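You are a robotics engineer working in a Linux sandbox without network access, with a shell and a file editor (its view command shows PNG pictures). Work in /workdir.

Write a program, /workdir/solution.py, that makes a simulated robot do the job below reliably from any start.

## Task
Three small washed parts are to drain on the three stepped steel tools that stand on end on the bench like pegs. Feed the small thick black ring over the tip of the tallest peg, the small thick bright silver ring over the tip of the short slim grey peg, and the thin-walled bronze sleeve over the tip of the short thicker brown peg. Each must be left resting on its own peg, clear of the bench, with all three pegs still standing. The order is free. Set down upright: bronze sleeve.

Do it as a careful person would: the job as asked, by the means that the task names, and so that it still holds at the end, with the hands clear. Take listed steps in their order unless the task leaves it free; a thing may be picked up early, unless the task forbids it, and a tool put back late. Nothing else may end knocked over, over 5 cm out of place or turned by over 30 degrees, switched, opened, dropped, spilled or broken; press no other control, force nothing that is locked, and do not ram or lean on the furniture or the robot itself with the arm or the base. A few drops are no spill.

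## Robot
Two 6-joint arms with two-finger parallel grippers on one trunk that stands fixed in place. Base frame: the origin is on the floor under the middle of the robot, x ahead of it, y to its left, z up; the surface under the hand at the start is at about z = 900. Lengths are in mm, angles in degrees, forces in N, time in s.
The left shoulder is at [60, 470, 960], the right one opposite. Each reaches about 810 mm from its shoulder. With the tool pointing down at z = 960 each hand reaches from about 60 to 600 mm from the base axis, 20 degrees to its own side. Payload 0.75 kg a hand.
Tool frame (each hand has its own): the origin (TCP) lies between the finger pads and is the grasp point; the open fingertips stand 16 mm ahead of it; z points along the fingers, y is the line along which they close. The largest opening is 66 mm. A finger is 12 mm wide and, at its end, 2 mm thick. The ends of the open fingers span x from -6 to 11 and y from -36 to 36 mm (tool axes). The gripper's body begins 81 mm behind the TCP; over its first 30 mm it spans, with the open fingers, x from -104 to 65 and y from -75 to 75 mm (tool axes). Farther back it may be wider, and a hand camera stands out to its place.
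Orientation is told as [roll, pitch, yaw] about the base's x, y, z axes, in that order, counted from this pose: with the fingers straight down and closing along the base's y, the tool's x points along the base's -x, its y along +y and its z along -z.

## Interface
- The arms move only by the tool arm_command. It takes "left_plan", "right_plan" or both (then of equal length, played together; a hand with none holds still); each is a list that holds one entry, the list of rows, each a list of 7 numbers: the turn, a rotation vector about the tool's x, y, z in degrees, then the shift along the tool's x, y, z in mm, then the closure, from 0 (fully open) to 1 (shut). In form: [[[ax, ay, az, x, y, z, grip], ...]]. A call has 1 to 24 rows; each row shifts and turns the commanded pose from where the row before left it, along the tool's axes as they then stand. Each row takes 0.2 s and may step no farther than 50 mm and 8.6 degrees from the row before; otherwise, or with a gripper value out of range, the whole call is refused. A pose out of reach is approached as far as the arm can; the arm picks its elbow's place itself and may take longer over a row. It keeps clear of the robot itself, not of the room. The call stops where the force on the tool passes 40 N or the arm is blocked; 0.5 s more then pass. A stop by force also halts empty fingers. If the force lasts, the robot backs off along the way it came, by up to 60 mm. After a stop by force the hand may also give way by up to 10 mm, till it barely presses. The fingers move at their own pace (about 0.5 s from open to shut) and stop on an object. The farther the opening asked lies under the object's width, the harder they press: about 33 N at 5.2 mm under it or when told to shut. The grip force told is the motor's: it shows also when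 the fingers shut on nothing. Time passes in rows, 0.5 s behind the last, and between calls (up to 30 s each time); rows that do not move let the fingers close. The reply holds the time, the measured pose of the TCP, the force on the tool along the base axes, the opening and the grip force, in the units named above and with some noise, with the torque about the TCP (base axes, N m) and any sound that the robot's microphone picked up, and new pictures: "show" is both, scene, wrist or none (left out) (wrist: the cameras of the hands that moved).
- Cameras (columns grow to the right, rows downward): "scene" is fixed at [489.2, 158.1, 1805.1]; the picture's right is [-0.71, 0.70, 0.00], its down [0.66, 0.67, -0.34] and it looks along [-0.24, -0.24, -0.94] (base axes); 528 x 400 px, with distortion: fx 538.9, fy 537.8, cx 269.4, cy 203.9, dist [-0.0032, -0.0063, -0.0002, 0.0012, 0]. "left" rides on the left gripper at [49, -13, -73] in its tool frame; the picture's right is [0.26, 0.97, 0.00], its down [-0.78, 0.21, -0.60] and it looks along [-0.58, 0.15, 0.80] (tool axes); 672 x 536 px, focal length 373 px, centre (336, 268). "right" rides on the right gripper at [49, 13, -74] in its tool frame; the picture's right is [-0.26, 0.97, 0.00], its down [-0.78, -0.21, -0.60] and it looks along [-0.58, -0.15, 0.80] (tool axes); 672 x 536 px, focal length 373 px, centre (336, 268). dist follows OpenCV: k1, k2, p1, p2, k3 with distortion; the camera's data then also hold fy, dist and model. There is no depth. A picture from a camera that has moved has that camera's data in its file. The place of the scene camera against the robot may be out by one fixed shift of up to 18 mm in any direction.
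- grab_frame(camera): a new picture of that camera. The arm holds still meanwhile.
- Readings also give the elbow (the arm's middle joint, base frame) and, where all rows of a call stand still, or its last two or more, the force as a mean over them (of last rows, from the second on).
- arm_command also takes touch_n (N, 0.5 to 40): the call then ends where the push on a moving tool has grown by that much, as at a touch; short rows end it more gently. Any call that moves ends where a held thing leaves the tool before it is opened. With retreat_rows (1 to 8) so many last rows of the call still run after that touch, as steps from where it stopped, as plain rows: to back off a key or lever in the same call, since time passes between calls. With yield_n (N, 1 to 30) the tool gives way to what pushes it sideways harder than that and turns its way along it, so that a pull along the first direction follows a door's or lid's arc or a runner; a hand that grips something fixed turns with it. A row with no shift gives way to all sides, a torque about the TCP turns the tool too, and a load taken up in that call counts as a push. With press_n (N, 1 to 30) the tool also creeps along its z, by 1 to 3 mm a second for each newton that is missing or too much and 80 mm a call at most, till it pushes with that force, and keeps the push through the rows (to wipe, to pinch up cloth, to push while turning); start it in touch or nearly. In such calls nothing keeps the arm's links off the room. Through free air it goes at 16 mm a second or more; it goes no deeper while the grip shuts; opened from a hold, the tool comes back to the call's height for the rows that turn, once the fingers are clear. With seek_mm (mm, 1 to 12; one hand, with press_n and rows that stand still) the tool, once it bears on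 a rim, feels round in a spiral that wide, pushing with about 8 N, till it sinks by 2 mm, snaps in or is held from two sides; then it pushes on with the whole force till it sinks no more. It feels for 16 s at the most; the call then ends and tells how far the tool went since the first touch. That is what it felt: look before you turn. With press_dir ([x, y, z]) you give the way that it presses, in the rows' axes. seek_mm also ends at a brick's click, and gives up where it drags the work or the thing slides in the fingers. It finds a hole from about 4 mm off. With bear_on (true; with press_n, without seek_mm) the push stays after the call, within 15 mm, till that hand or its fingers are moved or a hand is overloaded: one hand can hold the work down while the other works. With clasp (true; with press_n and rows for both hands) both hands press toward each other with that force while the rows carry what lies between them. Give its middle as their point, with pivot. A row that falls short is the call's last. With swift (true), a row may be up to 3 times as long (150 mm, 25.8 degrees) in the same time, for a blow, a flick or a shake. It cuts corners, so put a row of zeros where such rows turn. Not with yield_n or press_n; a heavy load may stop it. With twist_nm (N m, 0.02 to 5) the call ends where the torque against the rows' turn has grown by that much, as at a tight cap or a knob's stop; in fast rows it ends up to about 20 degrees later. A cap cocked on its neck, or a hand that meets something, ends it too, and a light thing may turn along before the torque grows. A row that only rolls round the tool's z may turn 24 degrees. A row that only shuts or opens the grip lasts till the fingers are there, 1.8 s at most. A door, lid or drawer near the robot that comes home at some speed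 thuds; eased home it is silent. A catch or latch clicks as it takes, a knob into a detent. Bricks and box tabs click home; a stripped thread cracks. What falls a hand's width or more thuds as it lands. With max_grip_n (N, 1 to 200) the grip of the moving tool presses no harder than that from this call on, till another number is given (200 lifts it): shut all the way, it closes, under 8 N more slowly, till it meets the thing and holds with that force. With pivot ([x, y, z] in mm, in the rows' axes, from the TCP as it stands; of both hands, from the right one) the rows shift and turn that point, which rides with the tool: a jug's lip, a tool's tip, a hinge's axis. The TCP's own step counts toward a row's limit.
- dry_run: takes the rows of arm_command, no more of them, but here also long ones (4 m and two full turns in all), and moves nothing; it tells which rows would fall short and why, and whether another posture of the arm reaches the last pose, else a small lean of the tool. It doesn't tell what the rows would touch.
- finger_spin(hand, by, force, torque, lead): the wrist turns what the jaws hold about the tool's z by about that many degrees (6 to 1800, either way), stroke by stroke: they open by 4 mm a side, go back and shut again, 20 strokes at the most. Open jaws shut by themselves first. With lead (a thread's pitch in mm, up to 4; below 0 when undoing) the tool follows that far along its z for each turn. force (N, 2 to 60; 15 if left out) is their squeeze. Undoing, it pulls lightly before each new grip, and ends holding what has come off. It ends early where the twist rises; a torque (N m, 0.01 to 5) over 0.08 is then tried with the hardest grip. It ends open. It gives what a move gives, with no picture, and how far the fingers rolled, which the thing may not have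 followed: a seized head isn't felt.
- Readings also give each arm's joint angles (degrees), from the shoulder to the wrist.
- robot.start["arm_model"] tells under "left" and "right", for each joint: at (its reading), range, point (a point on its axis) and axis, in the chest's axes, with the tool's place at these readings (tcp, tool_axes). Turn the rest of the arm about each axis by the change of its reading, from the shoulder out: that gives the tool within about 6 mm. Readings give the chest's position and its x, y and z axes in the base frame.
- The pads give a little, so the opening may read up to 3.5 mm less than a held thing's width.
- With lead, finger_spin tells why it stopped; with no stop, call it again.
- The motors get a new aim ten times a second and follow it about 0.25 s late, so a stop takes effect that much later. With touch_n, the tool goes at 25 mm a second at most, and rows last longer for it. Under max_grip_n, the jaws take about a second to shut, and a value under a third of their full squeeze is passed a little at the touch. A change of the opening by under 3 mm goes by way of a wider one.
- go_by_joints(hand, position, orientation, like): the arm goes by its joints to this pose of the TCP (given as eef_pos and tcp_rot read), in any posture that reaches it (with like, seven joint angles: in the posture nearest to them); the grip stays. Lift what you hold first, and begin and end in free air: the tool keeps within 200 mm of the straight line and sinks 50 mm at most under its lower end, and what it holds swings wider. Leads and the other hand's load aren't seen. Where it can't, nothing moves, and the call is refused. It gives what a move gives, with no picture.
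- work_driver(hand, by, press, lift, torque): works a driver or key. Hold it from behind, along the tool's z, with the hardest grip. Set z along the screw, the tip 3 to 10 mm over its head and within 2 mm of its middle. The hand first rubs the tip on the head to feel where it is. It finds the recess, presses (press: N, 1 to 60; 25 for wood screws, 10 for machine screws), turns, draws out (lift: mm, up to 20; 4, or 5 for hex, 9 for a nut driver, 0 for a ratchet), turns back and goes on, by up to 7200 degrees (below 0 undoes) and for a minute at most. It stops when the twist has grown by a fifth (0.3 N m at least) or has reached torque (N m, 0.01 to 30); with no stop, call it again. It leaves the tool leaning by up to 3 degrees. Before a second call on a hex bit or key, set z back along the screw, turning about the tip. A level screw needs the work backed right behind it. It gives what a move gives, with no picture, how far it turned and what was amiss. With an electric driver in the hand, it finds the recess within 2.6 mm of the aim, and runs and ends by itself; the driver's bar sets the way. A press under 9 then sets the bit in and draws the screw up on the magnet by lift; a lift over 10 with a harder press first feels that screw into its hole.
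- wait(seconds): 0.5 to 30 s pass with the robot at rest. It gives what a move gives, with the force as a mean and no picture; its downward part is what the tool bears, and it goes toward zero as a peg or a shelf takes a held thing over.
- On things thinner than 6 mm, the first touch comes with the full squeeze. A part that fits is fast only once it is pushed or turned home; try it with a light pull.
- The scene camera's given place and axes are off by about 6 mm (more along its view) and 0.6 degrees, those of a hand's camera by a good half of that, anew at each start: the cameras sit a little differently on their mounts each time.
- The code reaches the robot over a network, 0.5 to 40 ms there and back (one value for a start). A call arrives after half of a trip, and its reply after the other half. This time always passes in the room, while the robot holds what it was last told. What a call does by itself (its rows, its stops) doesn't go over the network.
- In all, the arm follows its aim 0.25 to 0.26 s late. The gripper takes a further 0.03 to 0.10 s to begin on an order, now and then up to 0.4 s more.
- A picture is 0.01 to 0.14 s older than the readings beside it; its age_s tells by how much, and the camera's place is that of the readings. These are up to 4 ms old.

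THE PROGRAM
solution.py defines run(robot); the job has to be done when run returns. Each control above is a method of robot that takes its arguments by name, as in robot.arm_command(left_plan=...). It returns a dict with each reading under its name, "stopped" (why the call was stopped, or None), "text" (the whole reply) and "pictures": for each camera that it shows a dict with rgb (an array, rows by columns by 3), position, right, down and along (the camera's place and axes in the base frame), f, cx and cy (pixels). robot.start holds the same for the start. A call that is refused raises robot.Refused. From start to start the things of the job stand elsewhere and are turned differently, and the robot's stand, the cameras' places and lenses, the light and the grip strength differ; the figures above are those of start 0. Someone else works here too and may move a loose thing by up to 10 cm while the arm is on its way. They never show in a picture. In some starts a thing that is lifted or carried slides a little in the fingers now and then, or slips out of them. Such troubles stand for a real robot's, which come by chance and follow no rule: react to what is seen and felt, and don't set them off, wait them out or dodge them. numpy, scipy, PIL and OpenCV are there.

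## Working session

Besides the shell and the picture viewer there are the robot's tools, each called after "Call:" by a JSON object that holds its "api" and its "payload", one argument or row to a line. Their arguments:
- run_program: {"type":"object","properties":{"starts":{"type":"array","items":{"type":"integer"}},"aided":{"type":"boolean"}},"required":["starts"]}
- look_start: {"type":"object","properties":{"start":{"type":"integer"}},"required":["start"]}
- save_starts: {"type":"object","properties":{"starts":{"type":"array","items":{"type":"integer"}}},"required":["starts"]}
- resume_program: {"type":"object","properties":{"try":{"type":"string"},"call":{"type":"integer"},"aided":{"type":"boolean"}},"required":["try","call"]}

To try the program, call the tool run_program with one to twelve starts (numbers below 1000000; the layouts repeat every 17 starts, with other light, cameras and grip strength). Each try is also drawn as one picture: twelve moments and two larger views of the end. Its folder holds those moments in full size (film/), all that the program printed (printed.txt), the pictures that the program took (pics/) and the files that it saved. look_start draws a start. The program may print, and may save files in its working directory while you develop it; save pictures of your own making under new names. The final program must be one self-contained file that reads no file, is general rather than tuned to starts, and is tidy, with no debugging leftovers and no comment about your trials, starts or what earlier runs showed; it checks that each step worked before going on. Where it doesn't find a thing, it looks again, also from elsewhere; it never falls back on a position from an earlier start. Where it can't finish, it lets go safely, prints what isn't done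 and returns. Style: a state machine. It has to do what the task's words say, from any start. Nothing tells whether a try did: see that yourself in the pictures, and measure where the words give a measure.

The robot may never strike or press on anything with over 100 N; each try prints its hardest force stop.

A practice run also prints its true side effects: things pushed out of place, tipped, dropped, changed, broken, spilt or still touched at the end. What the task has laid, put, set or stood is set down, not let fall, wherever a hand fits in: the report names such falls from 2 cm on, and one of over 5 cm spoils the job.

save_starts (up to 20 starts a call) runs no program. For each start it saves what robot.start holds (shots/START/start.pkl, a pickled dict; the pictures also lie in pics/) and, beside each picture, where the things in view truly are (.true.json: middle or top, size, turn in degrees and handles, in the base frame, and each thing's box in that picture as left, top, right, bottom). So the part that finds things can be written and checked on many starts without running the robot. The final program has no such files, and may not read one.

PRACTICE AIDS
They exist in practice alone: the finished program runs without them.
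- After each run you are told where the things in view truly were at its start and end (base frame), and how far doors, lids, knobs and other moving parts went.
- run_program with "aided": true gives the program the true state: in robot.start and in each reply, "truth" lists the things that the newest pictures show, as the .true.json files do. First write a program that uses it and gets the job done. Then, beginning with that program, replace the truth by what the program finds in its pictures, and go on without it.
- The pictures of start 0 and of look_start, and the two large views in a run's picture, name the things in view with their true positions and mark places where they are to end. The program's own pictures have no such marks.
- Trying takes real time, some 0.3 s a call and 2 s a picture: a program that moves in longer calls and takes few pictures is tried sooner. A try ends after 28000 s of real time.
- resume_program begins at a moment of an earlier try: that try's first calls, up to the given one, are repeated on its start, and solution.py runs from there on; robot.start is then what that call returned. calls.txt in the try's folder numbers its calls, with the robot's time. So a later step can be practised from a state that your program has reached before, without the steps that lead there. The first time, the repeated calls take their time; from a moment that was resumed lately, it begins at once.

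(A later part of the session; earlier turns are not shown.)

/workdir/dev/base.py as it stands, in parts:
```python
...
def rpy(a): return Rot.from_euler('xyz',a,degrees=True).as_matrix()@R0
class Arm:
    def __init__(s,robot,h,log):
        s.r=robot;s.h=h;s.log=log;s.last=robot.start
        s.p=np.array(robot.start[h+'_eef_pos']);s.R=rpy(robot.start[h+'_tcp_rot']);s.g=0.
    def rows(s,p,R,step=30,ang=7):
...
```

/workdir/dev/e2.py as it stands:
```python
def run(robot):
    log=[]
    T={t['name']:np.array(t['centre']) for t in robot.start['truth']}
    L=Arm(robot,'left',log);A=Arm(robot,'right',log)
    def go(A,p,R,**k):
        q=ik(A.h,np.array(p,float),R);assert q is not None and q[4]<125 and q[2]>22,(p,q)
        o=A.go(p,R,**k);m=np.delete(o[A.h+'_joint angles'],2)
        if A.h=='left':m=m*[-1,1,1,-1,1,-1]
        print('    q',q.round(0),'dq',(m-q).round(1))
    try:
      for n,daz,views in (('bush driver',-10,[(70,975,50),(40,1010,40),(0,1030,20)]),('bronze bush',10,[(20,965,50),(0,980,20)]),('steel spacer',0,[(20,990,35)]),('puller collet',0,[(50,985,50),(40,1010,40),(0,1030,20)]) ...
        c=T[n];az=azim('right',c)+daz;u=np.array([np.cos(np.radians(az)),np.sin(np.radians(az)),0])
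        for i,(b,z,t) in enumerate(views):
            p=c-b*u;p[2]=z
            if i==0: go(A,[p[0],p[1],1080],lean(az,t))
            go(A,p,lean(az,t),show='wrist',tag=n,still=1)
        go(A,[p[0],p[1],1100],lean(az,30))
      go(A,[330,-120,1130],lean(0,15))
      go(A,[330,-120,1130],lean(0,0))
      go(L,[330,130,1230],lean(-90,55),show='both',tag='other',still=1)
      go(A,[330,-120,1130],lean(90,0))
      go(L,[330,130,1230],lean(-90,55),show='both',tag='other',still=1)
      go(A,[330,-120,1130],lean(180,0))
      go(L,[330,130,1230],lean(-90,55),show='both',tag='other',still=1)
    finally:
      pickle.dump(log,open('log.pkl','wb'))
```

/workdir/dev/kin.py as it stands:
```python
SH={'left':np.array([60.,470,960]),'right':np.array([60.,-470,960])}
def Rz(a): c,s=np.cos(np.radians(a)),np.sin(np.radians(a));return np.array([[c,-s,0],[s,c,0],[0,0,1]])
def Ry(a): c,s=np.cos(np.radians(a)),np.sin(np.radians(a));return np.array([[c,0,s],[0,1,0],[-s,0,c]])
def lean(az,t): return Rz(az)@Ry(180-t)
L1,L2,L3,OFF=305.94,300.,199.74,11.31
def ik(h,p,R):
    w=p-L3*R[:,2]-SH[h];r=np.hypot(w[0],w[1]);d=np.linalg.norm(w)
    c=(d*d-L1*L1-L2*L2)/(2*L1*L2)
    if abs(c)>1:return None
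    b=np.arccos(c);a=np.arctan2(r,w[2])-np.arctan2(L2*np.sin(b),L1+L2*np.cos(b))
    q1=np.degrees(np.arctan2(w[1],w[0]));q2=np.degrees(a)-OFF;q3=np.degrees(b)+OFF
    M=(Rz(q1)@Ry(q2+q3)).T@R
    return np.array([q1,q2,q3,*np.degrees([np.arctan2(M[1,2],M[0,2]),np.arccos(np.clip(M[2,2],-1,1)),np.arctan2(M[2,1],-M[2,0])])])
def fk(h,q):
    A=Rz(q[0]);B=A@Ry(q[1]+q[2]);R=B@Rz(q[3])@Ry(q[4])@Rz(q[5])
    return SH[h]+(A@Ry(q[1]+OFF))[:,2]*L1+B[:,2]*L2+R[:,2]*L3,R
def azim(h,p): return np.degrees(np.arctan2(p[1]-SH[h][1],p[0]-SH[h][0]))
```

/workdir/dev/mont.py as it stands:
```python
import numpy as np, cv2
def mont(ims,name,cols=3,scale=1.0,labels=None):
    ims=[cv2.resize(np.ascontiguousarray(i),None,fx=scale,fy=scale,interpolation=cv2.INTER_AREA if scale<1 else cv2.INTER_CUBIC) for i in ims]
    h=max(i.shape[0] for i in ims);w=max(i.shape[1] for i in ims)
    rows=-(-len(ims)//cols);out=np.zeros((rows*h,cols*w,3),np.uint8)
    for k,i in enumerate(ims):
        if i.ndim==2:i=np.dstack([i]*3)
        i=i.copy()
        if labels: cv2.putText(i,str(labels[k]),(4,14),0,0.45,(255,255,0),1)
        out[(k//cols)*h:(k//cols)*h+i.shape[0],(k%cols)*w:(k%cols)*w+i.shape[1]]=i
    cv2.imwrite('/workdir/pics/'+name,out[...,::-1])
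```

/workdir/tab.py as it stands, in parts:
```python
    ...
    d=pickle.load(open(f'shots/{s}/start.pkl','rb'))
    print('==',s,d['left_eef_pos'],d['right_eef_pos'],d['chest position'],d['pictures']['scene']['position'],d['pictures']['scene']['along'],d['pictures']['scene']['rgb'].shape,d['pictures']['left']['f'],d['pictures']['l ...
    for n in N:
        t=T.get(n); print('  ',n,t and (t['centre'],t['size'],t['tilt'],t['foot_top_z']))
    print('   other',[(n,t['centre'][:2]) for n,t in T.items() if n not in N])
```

View /workdir/pics/m.png

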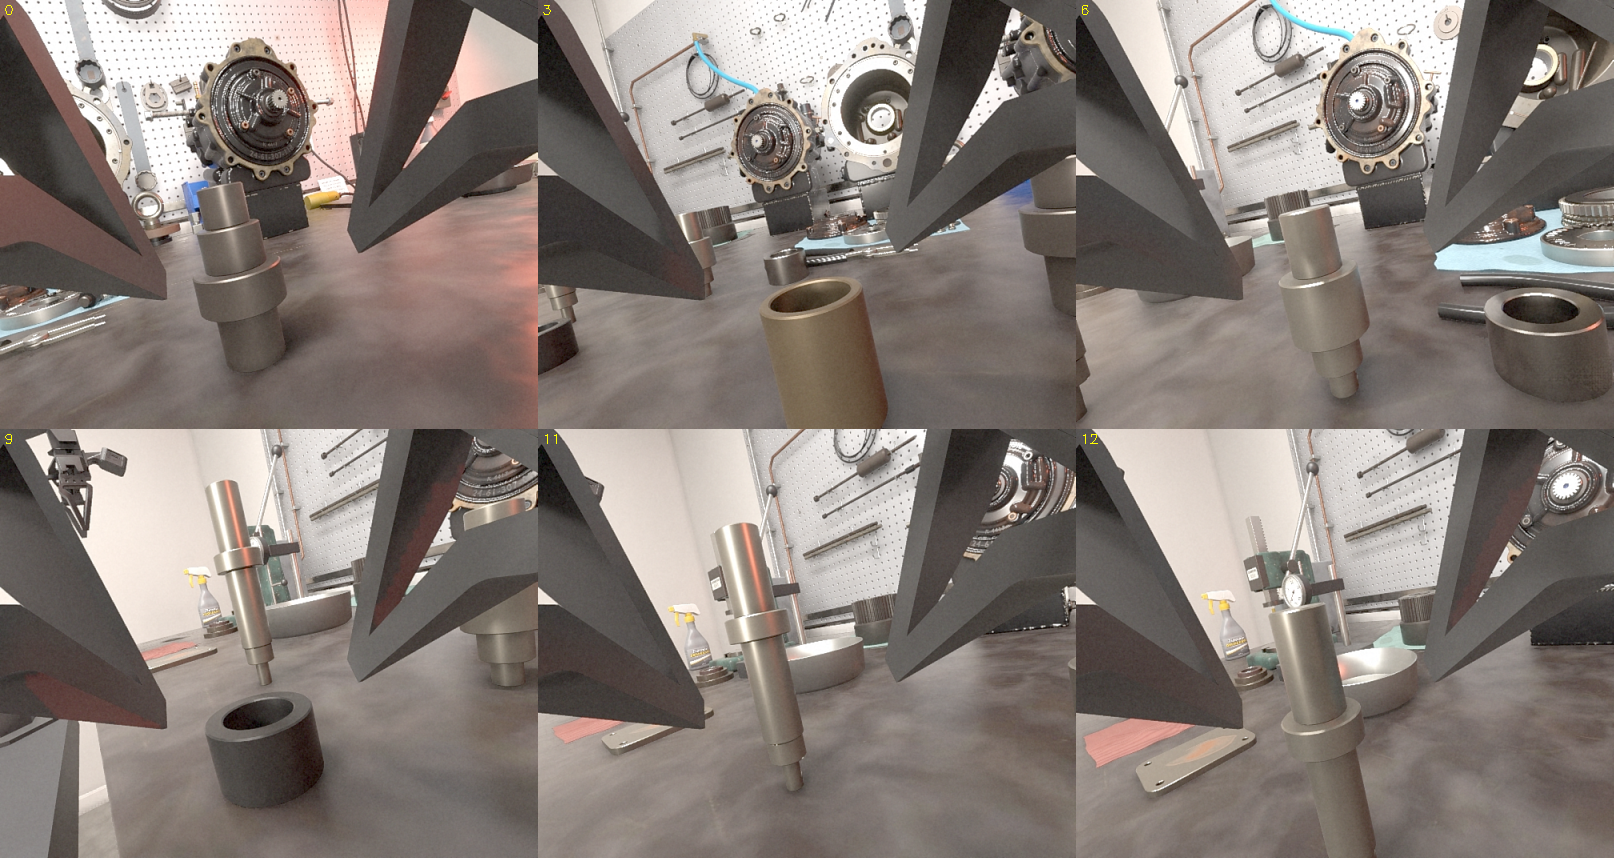

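View /workdir/pics/m2.png

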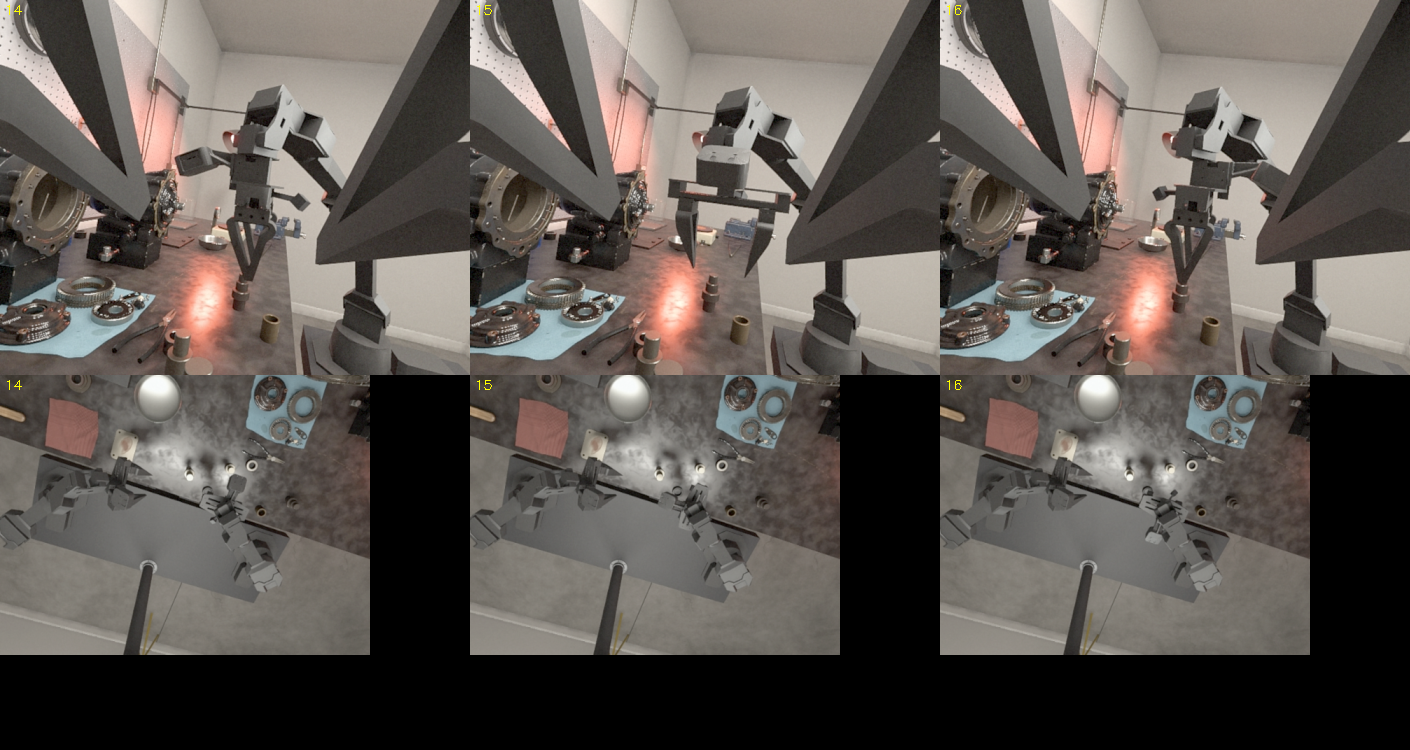

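```bash
cd /workdir/dev && cat > meas.py <<'E'
import numpy as np, cv2, pickle
from scipy.spatial.transform import Rotation as Rot
from mont import mont
exec(open('base.py').read());exec(open('kin.py').read())
L=[l for l in pickle.load(open('../runs/003_start2/log.pkl','rb')) if l['o'].get('pictures')]
TR={'dark spacer':(286,-120),'stepped mandrel':(353,-11),'steel spacer':(451,-246),'puller collet':(415,-160),'bronze bush':(283,-364),'bush driver':(367,-465)}
ims=[]
for i in [0,6,11,3,9,5]:
    p=L[i]['o']['pictures']['right'];R=np.array([p['right'],p['down'],p['along']]);c=np.array([*TR[L[i]['tag']],900.])
    d=c-p['position'];u=np.array([d[1],-d[0],0]);u/=np.linalg.norm(u)
    s=5;X,Z=np.meshgrid(np.arange(-32,32,1/s),np.arange(190,-10,-1/s))
    off={0:-10,6:-5,11:-5,3:-5,9:-5,5:-5}[i]*0
    P=(c+(X[...,None]+off)*u+Z[...,None]*[0,0,1]-p['position'])@R.T
    m=(P[...,:2]/P[...,2:]*p['f']+[p['cx'],p['cy']]).astype('float32')
    im=cv2.remap(p['rgb'],m[...,0],m[...,1],cv2.INTER_CUBIC);im=(255*(im/255.)**.6).astype('uint8')
    for z in range(0,190,10):
        y=int((190-z)*s);cv2.line(im,(0,y),(12,y),(255,255,0));cv2.putText(im,str(z),(14,y+4),0,.35,(255,255,0))
    ims.append(im)
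mont(ims,'m.png',6,0.9)
for s in range(0,17,3):
    d=pickle.load(open(f'../shots/{s}/start.pkl','rb'))
    for h in ('left','right'):
        p=d['pictures'][h];R=rpy(d[h+'_tcp_rot'])
        print(s,h,(R.T@(p['position']-d[h+'_eef_pos'])).round(1),(R.T@p['along']).round(3),(R.T@p['right']).round(3),p['f'],p['cx'],p.get('dist'))
E
python3 meas.py; python3 -c "import torch" ; python3 -c "import numba"; which gcc
```

```text
0 left [ 49.9 -13.5 -72.7] [-0.577  0.154  0.802] [ 0.256  0.967 -0.001] 372.7 336.0 None
0 right [ 48.1  11.4 -73.6] [-0.577 -0.153  0.802] [-0.257  0.966 -0.   ] 372.7 336.0 None
3 left [ 48.6 -13.8 -72.9] [-0.576  0.153  0.803] [0.257 0.966 0.   ] 372.7 336.0 None
3 right [ 47.   12.5 -73.6] [-0.578 -0.152  0.802] [-0.255  0.967 -0.   ] 372.7 336.0 None
6 left [ 49.1 -13.5 -73.4] [-0.577  0.154  0.802] [0.258 0.966 0.   ] 372.7 336.0 None
6 right [ 47.6  11.7 -73.4] [-0.577 -0.152  0.802] [-0.255  0.967  0.   ] 372.7 336.0 None
9 left [ 48.  -13.1 -73.2] [-0.576  0.154  0.803] [0.258 0.966 0.   ] 372.7 336.0 None
9 right [ 48.3  14.  -73.8] [-0.577 -0.153  0.803] [-0.254  0.967  0.001] 372.7 336.0 None
12 left [ 48.5 -12.1 -73.3] [-0.576  0.151  0.803] [0.254 0.967 0.   ] 372.7 336.0 None
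12 right [ 49.9  12.3 -73.8] [-0.576 -0.154  0.803] [-0.257  0.966  0.001] 372.7 336.0 None
15 left [ 48.4 -12.  -72.7] [-0.578  0.152  0.802] [0.255 0.967 0.001] 372.7 336.0 None
15 right [ 49.9  13.6 -73.4] [-0.578 -0.155  0.801] [-0.257  0.966  0.001] 372.7 336.0 NoneTraceback (most recent call last):
  File "<string>", line 1, in <module>
    import torch
ModuleNotFoundError: No module named 'torch'
Traceback (most recent call last):
  File "<string>", line 1, in <module>
    import numba
ModuleNotFoundError: No module named 'numba'
which: no gcc in (/usr/local/sbin:/usr/local/bin:/usr/sbin:/usr/bin:/sbin:/bin)
```

View /workdir/pics/m.png

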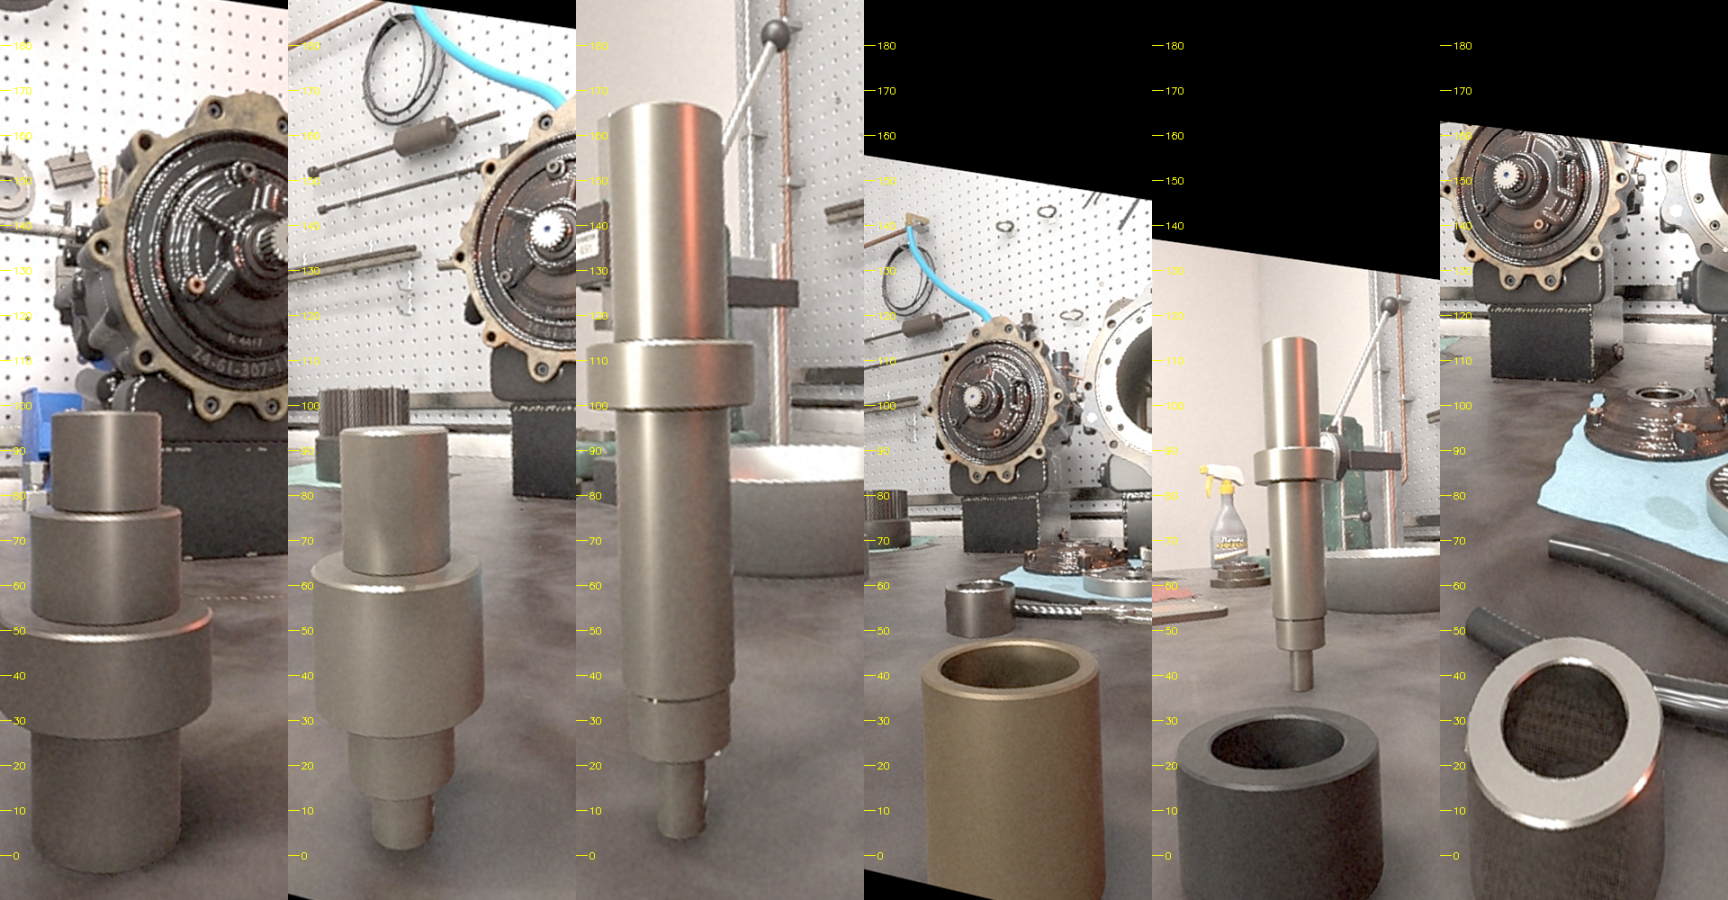

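```bash
cd /workdir/dev && cat > p0_head.py <<'E'
"""Feed two rings and a sleeve over three pegs that stand on a bench."""
import itertools
from dataclasses import dataclass, field, replace

import cv2
import numpy as np
from scipy.spatial.transform import Rotation

BENCH = 900.0
UP = np.array([0.0, 0.0, 1.0])


def unit(v):
    return v / np.linalg.norm(v, axis=-1, keepdims=True)


def turn(rotvec):
    """Rotation matrix of a rotation vector in radians."""
    return cv2.Rodrigues(np.asarray(rotvec, float))[0]


def rot_y(degrees):
    return turn([0, np.radians(degrees), 0])


def rot_z(degrees):
    return turn([0, 0, np.radians(degrees)])


def angle_between(a, b):
    return float(np.degrees(np.arccos(np.clip(a @ b, -1, 1))))


def swing(a, b):
    """The smallest rotation that takes direction a to direction b."""
    axis = np.cross(a, b)
    return turn(axis / (np.linalg.norm(axis) + 1e-12) * np.radians(angle_between(a, b)))

E
cat > p1_shape.py <<'E'

# ------------------------------------------------------------------ shapes

@dataclass(frozen=True)
class Shape:
    """A turned part: steps of (radius, height of the step's top), and a bore radius."""
    steps: tuple
    bore: float = 0.0

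    @property
    def height(self):
        return self.steps[-1][1]

    @property
    def radius(self):
        return max(r for r, _ in self.steps)

    @property
    def cylinders(self):
        tops = [0.0] + [z for _, z in self.steps]
        return [(r, tops[i], z) for i, (r, z) in enumerate(self.steps)]


SHAPES = {
    "black ring": Shape(((23.5, 27.0),), 15.0),
    "silver ring": Shape(((23.0, 28.0),), 15.0),
    "bronze sleeve": Shape(((20.0, 45.0),), 15.7),
    "tall peg": Shape(((5.0, 20.0), (11.2, 33.5), (12.5, 97.0), (18.8, 110.0), (12.0, 160.0))),
    "grey peg": Shape(((6.8, 14.0), (11.8, 29.0), (18.8, 60.0), (11.8, 91.0))),
    "brown peg": Shape(((16.5, 32.0), (23.3, 51.0), (16.5, 72.0), (12.0, 93.0))),
}


@dataclass
class Body:
    """A shape in space: the middle of its foot and its axis."""
    shape: Shape
    foot: np.ndarray
    axis: np.ndarray = field(default_factory=UP.copy)

    def at(self, height):
        return self.foot + height * self.axis

    @property
    def top(self):
        return self.at(self.shape.height)

    @property
    def middle(self):
        return self.at(self.shape.height / 2)

    def moved(self, rotation, shift):
        return Body(self.shape, rotation @ self.foot + shift, rotation @ self.axis)

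    def hides(self, points, eye, grow=0.0):
        """Which points the body, grown by a margin, hides from the eye."""
        start, ray = points - self.foot, eye - points
        z, dz = start @ self.axis, ray @ self.axis
        dz = np.where(np.abs(dz) < 1e-6, 1e-6, dz)
        start, ray = start - np.outer(z, self.axis), ray - np.outer(dz, self.axis)
        a, b, c = (ray * ray).sum(1) + 1e-9, (start * ray).sum(1), (start * start).sum(1)
        hidden = np.zeros(len(points), bool)
        for radius, low, high in self.shape.cylinders:
            t = np.clip(np.sort([(low - grow - z) / dz, (high + grow - z) / dz], axis=0), 0, 1)
            near = np.clip(-b / a, t[0], t[1])
            hit = (t[1] > t[0]) & ((a * near + 2 * b) * near + c < (radius + grow) ** 2)
            if self.shape.bore:
                hit &= ((a * t + 2 * b) * t + c).max(0) > (self.shape.bore - grow) ** 2
            hidden |= hit
        return hidden

    def outline(self, eye, spacing):
        """Points and tangents of the edges that show from the eye, and which are flanks."""
        toward = eye - self.foot
        toward = toward - (toward @ self.axis) * self.axis + 1e-6
        distance = np.linalg.norm(toward)
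        frame = np.array([toward / distance, np.cross(self.axis, toward / distance), self.axis])
        circles = [(r, z) for r, low, high in self.shape.cylinders for z in (low, high)]
        if self.shape.bore:
            circles += [(self.shape.bore, 0.0), (self.shape.bore, self.shape.height)]
        rows = []
        for r, z in circles:
            a = np.linspace(-np.pi, np.pi, max(6, int(2 * np.pi * r / spacing)), endpoint=False)
            cos, sin = np.cos(a), np.sin(a)
            rows.append(np.column_stack([r * cos, r * sin, z + 0 * a, -sin, cos, 0 * a]))
        for r, low, high in self.shape.cylinders:
            if distance > r + 1:
                sight = unit(eye - self.at(high)) @ self.axis
                count = max(1, round((high - low) * np.sqrt(1 - sight ** 2) / spacing))
                z = low + (np.arange(count) + 0.5) * (high - low) / count
                x = r * r / distance
                for y in np.sqrt(r * r - x * x) * np.array([1, -1]):
                    rows.append([x, y, 0, 0, 0, 1] + np.outer(z, [0, 0, 1, 0, 0, 0]))
        rows = np.vstack(rows)
        points = rows[:, :3] @ frame + self.foot
        shown = ~self.hides(points, eye, -0.1)
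        return points[shown], rows[shown, 3:] @ frame, rows[shown, 5] > 0

E
cat > t_mask.py <<'E'
import numpy as np,cv2,pickle
from mont import mont
ims=[]
for h in ('left','right'):
    A=np.array([pickle.load(open(f'../shots/{s}/start.pkl','rb'))['pictures'][h]['rgb'] for s in range(17)]).astype('float32')
    m=(255*(A.mean(0)/255)**.6).astype('uint8')
    if h=='left':m=m[:,::-1].copy()
    for x in range(0,672,50):
        for y in range(0,536,50): cv2.circle(m,(x,y),2 if x%100==0 and y%100==0 else 1,(255,255,0),-1)
    ims.append(m)
mont(ims,'m.png',2,1)
E
python3 t_mask.py
```

```text
(no output)
```

View /workdir/pics/m.png

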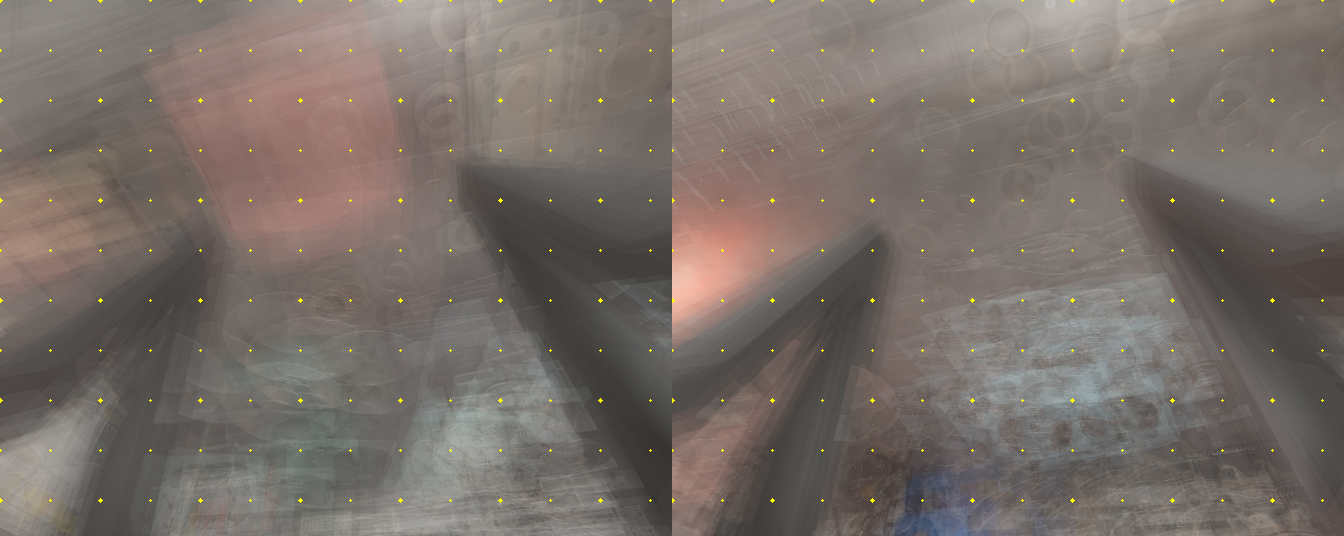

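```bash
cd /workdir/dev && cat > p2_vision.py <<'E'

# ------------------------------------------------------------------ vision

# Corners of a finger in the tool frame, with y counted outward from its pad.
FINGER = np.array([(1, 0, 16), (9.5, 0, 16), (9.5, 2, 16), (-6, 0, 0), (-27, 8, -50),
                   (-30, 10, -62), (25, 18, -46), (25, 8, -46), (20, 25, -55), (-30, 28, -62)])


class View:
    """A picture, its camera, and where the fingers cover it."""

    def __init__(self, picture, zoom=1):
        self.rgb = cv2.resize(np.asarray(picture["rgb"], np.uint8), None, fx=zoom, fy=zoom,
                              interpolation=cv2.INTER_CUBIC)
        self.eye = np.array(picture["position"], float)
        u, _, vt = np.linalg.svd([picture["right"], picture["down"], picture["along"]])
        self.axes = u @ vt
        self.focal = zoom * np.array([picture["f"], picture.get("fy", picture["f"])])
        self.centre = zoom * np.array([picture["cx"], picture["cy"]]) - 0.5
        self.dist = picture.get("dist")
        self.size = np.array(self.rgb.shape[1::-1])
        self.free = np.ones(self.rgb.shape[:2], np.uint8)
        self.free[:3] = self.free[-3:] = self.free[:, :3] = self.free[:, -3:] = 0
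        tone = 100 * np.log(self.rgb.astype(np.float32) + 30)
        mix = np.float32([[0.33, 0.34, 0.33], [0.35, 0, -0.35], [0.17, -0.34, 0.17]])
        self.tone = cv2.GaussianBlur(cv2.transform(tone, mix), (0, 0), 0.6)
        self._grain = {}

    def project(self, points):
        local = (points - self.eye) @ self.axes.T
        xy = local[..., :2] / np.maximum(local[..., 2:], 1.0)
        if self.dist is not None:
            k1, k2, p1, p2, k3 = self.dist
            x, y = np.moveaxis(np.clip(xy, -0.9, 0.9), -1, 0)
            r2 = x * x + y * y
            gain = 1 + r2 * (k1 + r2 * (k2 + r2 * k3)) + 2 * (p1 * y + p2 * x)
            xy = np.stack([x * gain + p2 * r2, y * gain + p1 * r2], -1)
        return xy * self.focal + self.centre

    def pixel_size(self, point):
        """Millimetres to a pixel at this point."""
        return max((point - self.eye) @ self.axes[2], 30.0) / self.focal[0]

    def index(self, pixels):
        xy = np.clip(pixels + 0.5, 0, self.size - 1).astype(np.int32)
        return xy[..., 1], xy[..., 0]

    def shows(self, points):
        return self.free[self.index(self.project(points))] > 0

    def cover(self, corners, margin):
        hull = cv2.convexHull(np.clip(self.project(corners), -9000, 9000).astype(np.int32))
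        cv2.fillConvexPoly(self.free, hull, 0)
        cv2.polylines(self.free, [hull], True, 0, 2 * margin)

    def grain(self, blur):
        """The direction of the edges as a field of doubled angles, in complex numbers."""
        if blur not in self._grain:
            tone = cv2.GaussianBlur(self.tone, (0, 0), 0.6 * blur)
            tone = tone - 0.8 * cv2.GaussianBlur(self.tone, (0, 0), 2.5 * blur)
            gx = cv2.Sobel(tone, cv2.CV_32F, 1, 0, scale=blur / 8)
            gy = cv2.Sobel(tone, cv2.CV_32F, 0, 1, scale=blur / 8)
            xx, yy, xy = (np.einsum("ijk,ijk->ij", a, b) for a, b in ((gx, gx), (gy, gy), (gx, gy)))
            doubled = np.dstack([xx - yy, 2 * xy]) * (self.free / (xx + yy + 1.5))[..., None]
            self._grain[blur] = cv2.GaussianBlur(doubled, (0, 0), 0.6 * blur).view(np.complex64)[..., 0]
        return self._grain[blur]

    def edges_of(self, body, spacing, blockers=()):
        """Unhidden outline points of a body, and their normals in the picture."""
        points, tangents, flank = body.outline(self.eye, spacing)
        keep = np.ones(len(points), bool)
        for other, margin in blockers:
            keep &= ~other.hides(points, self.eye, margin)
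        along = self.project(points + 0.1 * tangents) - self.project(points)
        normals = unit(along[:, ::-1] * [1, -1] + 1e-9)
        return points[keep], normals[keep], flank[keep], len(points)

    def edge_offsets(self, pixels, normals, reach):
        """For each pixel the offset along its normal to the best edge nearby, and its clarity."""
        half = int(2.5 * reach) + 4
        steps = np.arange(-half, half + 1)
        line = pixels[:, None] + steps[:, None] * normals[:, None]
        sideways = (normals[:, ::-1] * [1, -1])[:, None]
        profile = sum(cv2.remap(self.tone, (line + k * sideways).astype(np.float32), None,
                                cv2.INTER_LINEAR, borderMode=cv2.BORDER_REPLICATE)
                      for k in (-2.4, -1.2, 0, 1.2, 2.4)) / 5
        slope = (profile[:, 2:] - profile[:, :-2]) / 2
        slope = slope[:, 2:-2] - 0.35 * (slope[:, :-4] + slope[:, 4:]) * SHARP
        power = np.linalg.norm(slope, axis=2)
        before, here, after = power[:, :-2], power[:, 1:-1], power[:, 2:]
        peak = (here >= before) & (here > after)
        offset = steps[4:-4] + np.clip((after - before) / (4 * here - 2 * (before + after) + 1e-6), -0.5, 0.5)
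        clarity = peak * here ** 2 / (here ** 2 + 1.5)
        best = np.argmax(clarity * here ** 0.25 * np.exp(-0.5 * (offset / reach) ** 2), axis=1)
        rows = np.arange(len(pixels))
        return offset[rows, best], clarity[rows, best]

SHARP = 0

@dataclass
class Fit:
    body: Body
    score: float = 0.0      # share of the shown outline that lies on clear edges
    shown: float = 0.0      # share of the outline that is in view
    spread: float = np.inf  # largest standard error of the place, mm


def fit_body(view, guess, blockers=(), slack=15.0, tilt=3.0, reach=5.0):
    """Draw a body onto the picture's edges; slack (mm) and tilt (degrees) rate the guess."""
    height = guess.shape.height
    pixel = view.pixel_size(guess.top)
    across = np.linalg.svd(guess.axis[None])[2][1:]
    prior = np.diag(1 / np.array([slack] * 3 + [np.radians(tilt)] * 2) ** 2)
    change, body = np.zeros(5), guess
    for width in np.repeat(np.geomspace(reach, 1.2, 5), 2):
        points, normals, flank, total = view.edges_of(body, max(3 * pixel, 1.2), blockers)
        shown = view.shows(points)
        if shown.sum() < 15:
            return Fit(guess)
        points, normals, flank = points[shown], normals[shown], flank[shown]
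        pixels = view.project(points)
        offset, clarity = view.edge_offsets(pixels, normals, max(width, 0.5 / pixel))
        by_shift = np.stack([((view.project(points + 0.1 * e) - pixels) * normals).sum(1) * 10
                             for e in np.eye(3)], 1)
        jacobian = np.hstack([by_shift, np.cross(points - body.top, by_shift) @ across.T])
        # Rims are bevelled, so they tell less exactly than flanks.
        blur = np.maximum(0.7 * width, np.where(flank, 0.15, 0.45) / pixel)
        agree = clarity / (1 + (offset / blur) ** 2)
        weighted = jacobian.T * (agree / (8 * blur ** 2))
        information = weighted @ jacobian + prior
        change += np.linalg.solve(information, weighted @ offset - prior @ change)
        axis = turn(change[3:] @ across) @ guess.axis
        body = Body(guess.shape, guess.top + change[:3] - height * axis, axis)
    spread = np.sqrt(np.linalg.eigvalsh(np.linalg.inv(information)[:3, :3])[-1])
    return Fit(body, float(agree.mean()), len(points) / total, float(spread))


def match(view, body, shifts, blur, blockers=()):
    """How well the body's outline runs along the picture's edges at each of these shifts."""
    points, normals, _, total = view.edges_of(body, 4.5, blockers)
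    if not len(points):
        return np.zeros(len(shifts))
    index = view.index(view.project(points + shifts[:, None]))
    doubled = (normals[:, 0] - 1j * normals[:, 1]) ** 2
    shown = np.maximum(view.free[index].sum(1), 0.3 * total)
    return (view.grain(blur)[index] @ doubled).real / np.sqrt(shown * total)


def peaks(places, scores, apart, count):
    """Indices of the best scores whose places lie apart."""
    scores, found = scores.copy(), []
    while len(found) < count and scores.max() > 0.05:
        found.append(int(scores.argmax()))
        scores[np.linalg.norm(places - places[found[-1]], axis=1) < apart] = 0
    return found


def locate(view, guess, radius, blockers=(), tilt=3.0):
    """Find a body within a radius (mm) of where it is guessed to be."""
    sight = unit(guess.middle - view.eye)
    frame = np.vstack([np.linalg.svd(sight[None])[2][1:], sight])
    pixel = view.pixel_size(guess.middle)
    step = max(1.2, 2 * pixel)
    flat, deep = (np.arange(-(radius // s), radius // s + 1) * s for s in (step, 6 * step))
    shifts = np.array(list(itertools.product(flat, flat, deep)))
    shifts = shifts[np.hypot(shifts[:, 0], shifts[:, 1]) <= radius]
    scores = match(view, guess, shifts @ frame, 2.5 if pixel < 0.45 else 1.5, blockers)
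    starts = [np.zeros(3)] + [shifts[i] @ frame for i in peaks(shifts * [1, 1, 0.3], scores, 3 * step, 4)]
    fits = [fit_body(view, replace(guess, foot=guess.foot + s), blockers, radius, tilt) for s in starts]
    return max(fits, key=lambda f: f.score * f.shown ** 0.25)

E
cat > util.py <<'E'
import sys,pickle,time,json,glob
from mont import mont
import os
for _f in sorted(glob.glob('/workdir/dev/p[0-9]_*.py')): exec(compile(open(_f).read(),_f,'exec'))
NAME={'dark spacer':'black ring','stepped mandrel':'tall peg','steel spacer':'silver ring','puller collet':'grey peg','bronze bush':'bronze sleeve','bush driver':'brown peg'}
def rpy(a): return Rotation.from_euler('xyz',a,degrees=True).as_matrix()@np.diag([-1.,1,-1])
def hview(o,h):
    v=View(o['pictures'][h]);R=rpy(o[h+'_tcp_rot']);p=np.array(o[h+'_eef_pos'])
    for s in (1,-1): v.cover(((FINGER+[0,o[h+'_width']/2,0])*[1,s,1])@R.T+p,12)
    return v
def truth(o):
    return {NAME[t['name']]:Body(SHAPES[NAME[t['name']]],np.array([*t['centre'][:2],t['foot_top_z'][0]])) for t in o if t['name'] in NAME}
def draw(v,bodies,crop=None,z=1,blockers=(),mask=True):
    im=(255*(v.rgb/255.)**.6).astype('uint8')
    if mask: im[v.free==0]=im[v.free==0]*np.array([.8,.8,1])
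    im=cv2.resize(im,None,fx=z,fy=z,interpolation=cv2.INTER_CUBIC);allp=[]
    for k,b in enumerate(bodies):
        P=v.project(v.edges_of(b,max(5*v.pixel_size(b.top)/z,1),[(o,0) for o in bodies if o is not b and blockers])[0]);P=(P+.5)*z-.5;allp.append(P)
        for x,y in P:
            if 0<=x<im.shape[1]-1 and 0<=y<im.shape[0]-1: im[int(y+.5),int(x+.5)]=[(0,255,0),(255,0,0),(0,255,255),(255,255,0),(255,0,255),(255,255,255)][k%6]
    if crop:
        P=np.vstack(allp);c=np.clip((P.min(0)+P.max(0))/2-crop/2,0,np.array(im.shape[1::-1])-crop).astype(int)
        im=im[c[1]:c[1]+crop,c[0]:c[0]+crop]
    return im
np.set_printoptions(suppress=True,linewidth=200,precision=2)
E
cat > t1.py <<'E'
from util import *
ims=[];lab=[];D=[]
for run in ('003_start2','002_start0'):
  L=[l for l in pickle.load(open(f'../runs/{run}/log.pkl','rb')) if l['o'].get('pictures')]
  T={}
  for l in L:T.update(truth(l['o']['truth']))
  for i,l in enumerate(L):
    if l['hand']!='right':continue
    v=hview(l['o'],'right')
    for n,b in T.items():
        P=v.edges_of(b,3)[0]
        if v.shows(P).mean()<.6 or np.linalg.norm(b.top-v.eye)>260:continue
        t=time.time();f=locate(v,b,18);t=time.time()-t
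        print(run[-1],i,n,'d %.0f'%np.linalg.norm(b.top-v.eye),(f.body.top-b.top).round(1),np.degrees(f.body.axis[:2]).round(1),'sc %.2f sh %.2f sp %.2f t %.2f'%(f.score,f.shown,f.spread,t))
        ims.append(draw(v,[f.body],330));lab.append(f'{run[-1]} {i} {f.score:.2f}');D.append((n,v,f))
mont(ims[:15],'m.png',5,1,lab)
pickle.dump([(n,v.__dict__,f.body.foot,f.body.axis,f.score) for n,v,f in D],open('fits.pkl','wb'))
E
python3 t1.py
```

```text
2 0 brown peg d 159 [0.  8.7 4.4] [-0.8  0.1] sc 0.67 sh 1.00 sp 0.66 t 0.23
2 1 brown peg d 135 [3.4 3.3 3.7] [-0.4  0.5] sc 0.67 sh 1.00 sp 0.66 t 0.23
2 2 brown peg d 115 [ 2.9 -1.1 -0.1] [-1.1  1.1] sc 0.74 sh 0.95 sp 0.79 t 0.19
2 3 bronze sleeve d 115 [ 3.5  1.7 -3.7] [-1.   1.8] sc 0.79 sh 0.90 sp 0.49 t 0.13
2 4 bronze sleeve d 115 [ 4.8  3.4 -5.9] [-1.6  1.3] sc 0.92 sh 1.00 sp 0.53 t 0.13
2 5 silver ring d 143 [ 5.5  7.6 -3.6] [-1.9  0.7] sc 0.77 sh 0.91 sp 0.68 t 0.14
2 6 silver ring d 165 [4.7 7.9 2.4] [-0.4  1.2] sc 0.66 sh 0.95 sp 0.67 t 0.13
2 6 grey peg d 140 [-3.5  8.3  4.7] [-0.8  1. ] sc 0.69 sh 1.00 sp 0.63 t 0.15
2 7 silver ring d 177 [ 7.   6.8 -1.3] [-1.8 -0.1] sc 0.73 sh 1.00 sp 0.67 t 0.13
2 7 grey peg d 136 [-2.5  7.5  2.5] [-2.1  0.4] sc 0.67 sh 1.00 sp 0.75 t 0.14
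2 8 silver ring d 189 [ 7.5  3.2 -7.8] [-1.6 -0.2] sc 0.78 sh 0.77 sp 1.07 t 0.12
2 8 grey peg d 118 [-0.4  5.7 -1.8] [-3.  -0.2] sc 0.78 sh 1.00 sp 0.91 t 0.11
2 9 black ring d 125 [-0.9  7.6 -3.8] [-2.1  0.4] sc 0.84 sh 1.00 sp 0.48 t 0.13
2 10 black ring d 142 [ 0.6 10.1 -6.7] [-2.7 -0.5] sc 0.77 sh 1.00 sp 0.66 t 0.14
2 10 tall peg d 225 [-9.1  4.1  1. ] [-3.  -1.1] sc 0.75 sh 0.86 sp 1.79 t 0.21
2 11 tall peg d 187 [-9.9  7.7  3.9] [-2.2 -0.7] sc 0.67 sh 1.00 sp 0.76 t 0.18
2 12 tall peg d 131 [-7.4  6.5  2.6] [-2.1 -0.6] sc 0.67 sh 0.83 sp 0.63 t 0.20
2 13 tall peg d 117 [-3.8  6.8  1.1] [-2.1 -0.4] sc 0.74 sh 0.73 sp 0.98 t 0.18
0 0 bronze sleeve d 254 [ -4.1   2.1 -21.5] [ 1.8 -2.1] sc 0.77 sh 0.97 sp 1.81 t 0.12
0 2 bronze sleeve d 254 [ -6.5   2.8 -17. ] [ 2.  -1.9] sc 0.81 sh 0.83 sp 2.02 t 0.11
0 4 bronze sleeve d 254 [ -5.3   2.1 -18. ] [ 1.7 -2.1] sc 0.76 sh 0.91 sp 1.87 t 0.10
0 6 bronze sleeve d 254 [ -5.8   2.7 -17.4] [ 1.7 -2.1] sc 0.77 sh 0.88 sp 1.97 t 0.10
0 7 bronze sleeve d 161 [ -2.9   1.5 -14. ] [ 2.1 -2.3] sc 0.82 sh 1.00 sp 0.87 t 0.12
0 7 brown peg d 247 [ -5.8  -0.7 -12.8] [ 1.2 -1.8] sc 0.62 sh 1.00 sp 1.63 t 0.14
0 8 bronze sleeve d 181 [ -5.    0.7 -12.6] [ 2.7 -2. ] sc 0.82 sh 1.00 sp 1.01 t 0.10
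0 9 silver ring d 207 [ 4.4  8.1 -9.1] [ 1.8 -1.8] sc 0.72 sh 0.93 sp 1.06 t 0.12
0 9 bronze sleeve d 162 [ 1.   2.6 -9.5] [ 1.9 -2.2] sc 0.82 sh 0.78 sp 1.09 t 0.10
0 9 brown peg d 224 [-0.7 -0.2 -8.4] [ 0.9 -1.9] sc 0.59 sh 1.00 sp 1.53 t 0.13
0 10 brown peg d 128 [-0.5  0.8 -6.5] [ 1.7 -2.8] sc 0.76 sh 1.00 sp 1.07 t 0.16
0 11 brown peg d 154 [-1.5  1.2 -3.3] [ 1.3 -3. ] sc 0.63 sh 1.00 sp 1.07 t 0.17
0 12 brown peg d 131 [ 4.3  1.3 -2.1] [ 1.5 -1.8] sc 0.78 sh 0.83 sp 1.10 t 0.15
0 13 silver ring d 194 [ -5.5   1.7 -14.8] [ 1.7 -1.2] sc 0.91 sh 0.54 sp 2.85 t 0.09
0 14 silver ring d 207 [ -6.4   4.  -12. ] [ 2.1 -2. ] sc 0.71 sh 1.00 sp 1.11 t 0.12
0 14 grey peg d 215 [-6.9  0.8 -3.9] [-0.1 -2.1] sc 0.71 sh 0.83 sp 1.75 t 0.10
0 14 bronze sleeve d 193 [ -8.2  -2.1 -12.5] [ 2.  -2.5] sc 0.84 sh 1.00 sp 0.98 t 0.10
0 17 silver ring d 168 [-4.8  3.7 -9.4] [ 1.9 -1.8] sc 0.87 sh 0.82 sp 0.89 t 0.11
0 17 grey peg d 169 [-3.9 -0.5 -2.3] [-0.5 -2.7] sc 0.74 sh 0.55 sp 2.04 t 0.13
0 18 grey peg d 131 [3.4 2.2 8.9] [ 0.1 -3.6] sc 0.74 sh 0.70 sp 1.88 t 0.12
0 19 silver ring d 145 [ 0.5 -1.4 -9.6] [ 2.1 -2.4] sc 0.76 sh 0.93 sp 0.73 t 0.13
0 19 grey peg d 141 [ 0.7 -1.5 -2.5] [-0.8 -2.1] sc 0.73 sh 1.00 sp 0.93 t 0.14
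0 20 silver ring d 161 [ -2.3  -1.  -11.6] [ 2.4 -1.7] sc 0.69 sh 1.00 sp 0.82 t 0.14
0 20 grey peg d 186 [-3.2 -1.6 -6.6] [ 0.8 -1.7] sc 0.68 sh 1.00 sp 1.13 t 0.13
0 20 bronze sleeve d 178 [ -4.2  -6.4 -11.2] [ 2.3 -2.7] sc 0.81 sh 0.74 sp 1.09 t 0.12
0 21 grey peg d 140 [3.7 2.  5.1] [-1.1 -2.7] sc 0.77 sh 1.00 sp 0.96 t 0.15
```

View /workdir/pics/m.png

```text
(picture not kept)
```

```bash
cd /workdir/dev && cat > t2.py <<'E'
from util import *
D=pickle.load(open('fits.pkl','rb'))
ims=[]
for i in (1,3,6,8,12,16):
    n,d,foot,ax,sc=D[i];v=View.__new__(View);v.__dict__=d;b=Body(SHAPES[n],foot,ax)
    c=v.project(b.at(b.shape.height-(0 if b.shape.bore else {'brown peg':18,'grey peg':30,'tall peg':55}[n]))).astype(int)
    im=(255*(v.rgb/255.)**.6).astype('uint8')[c[1]-45:c[1]+45,c[0]-30:c[0]+90][::-1]
    ims.append(im)
mont(ims,'m.png',3,4)
E
python3 t2.py
```

```text
(no output)
```

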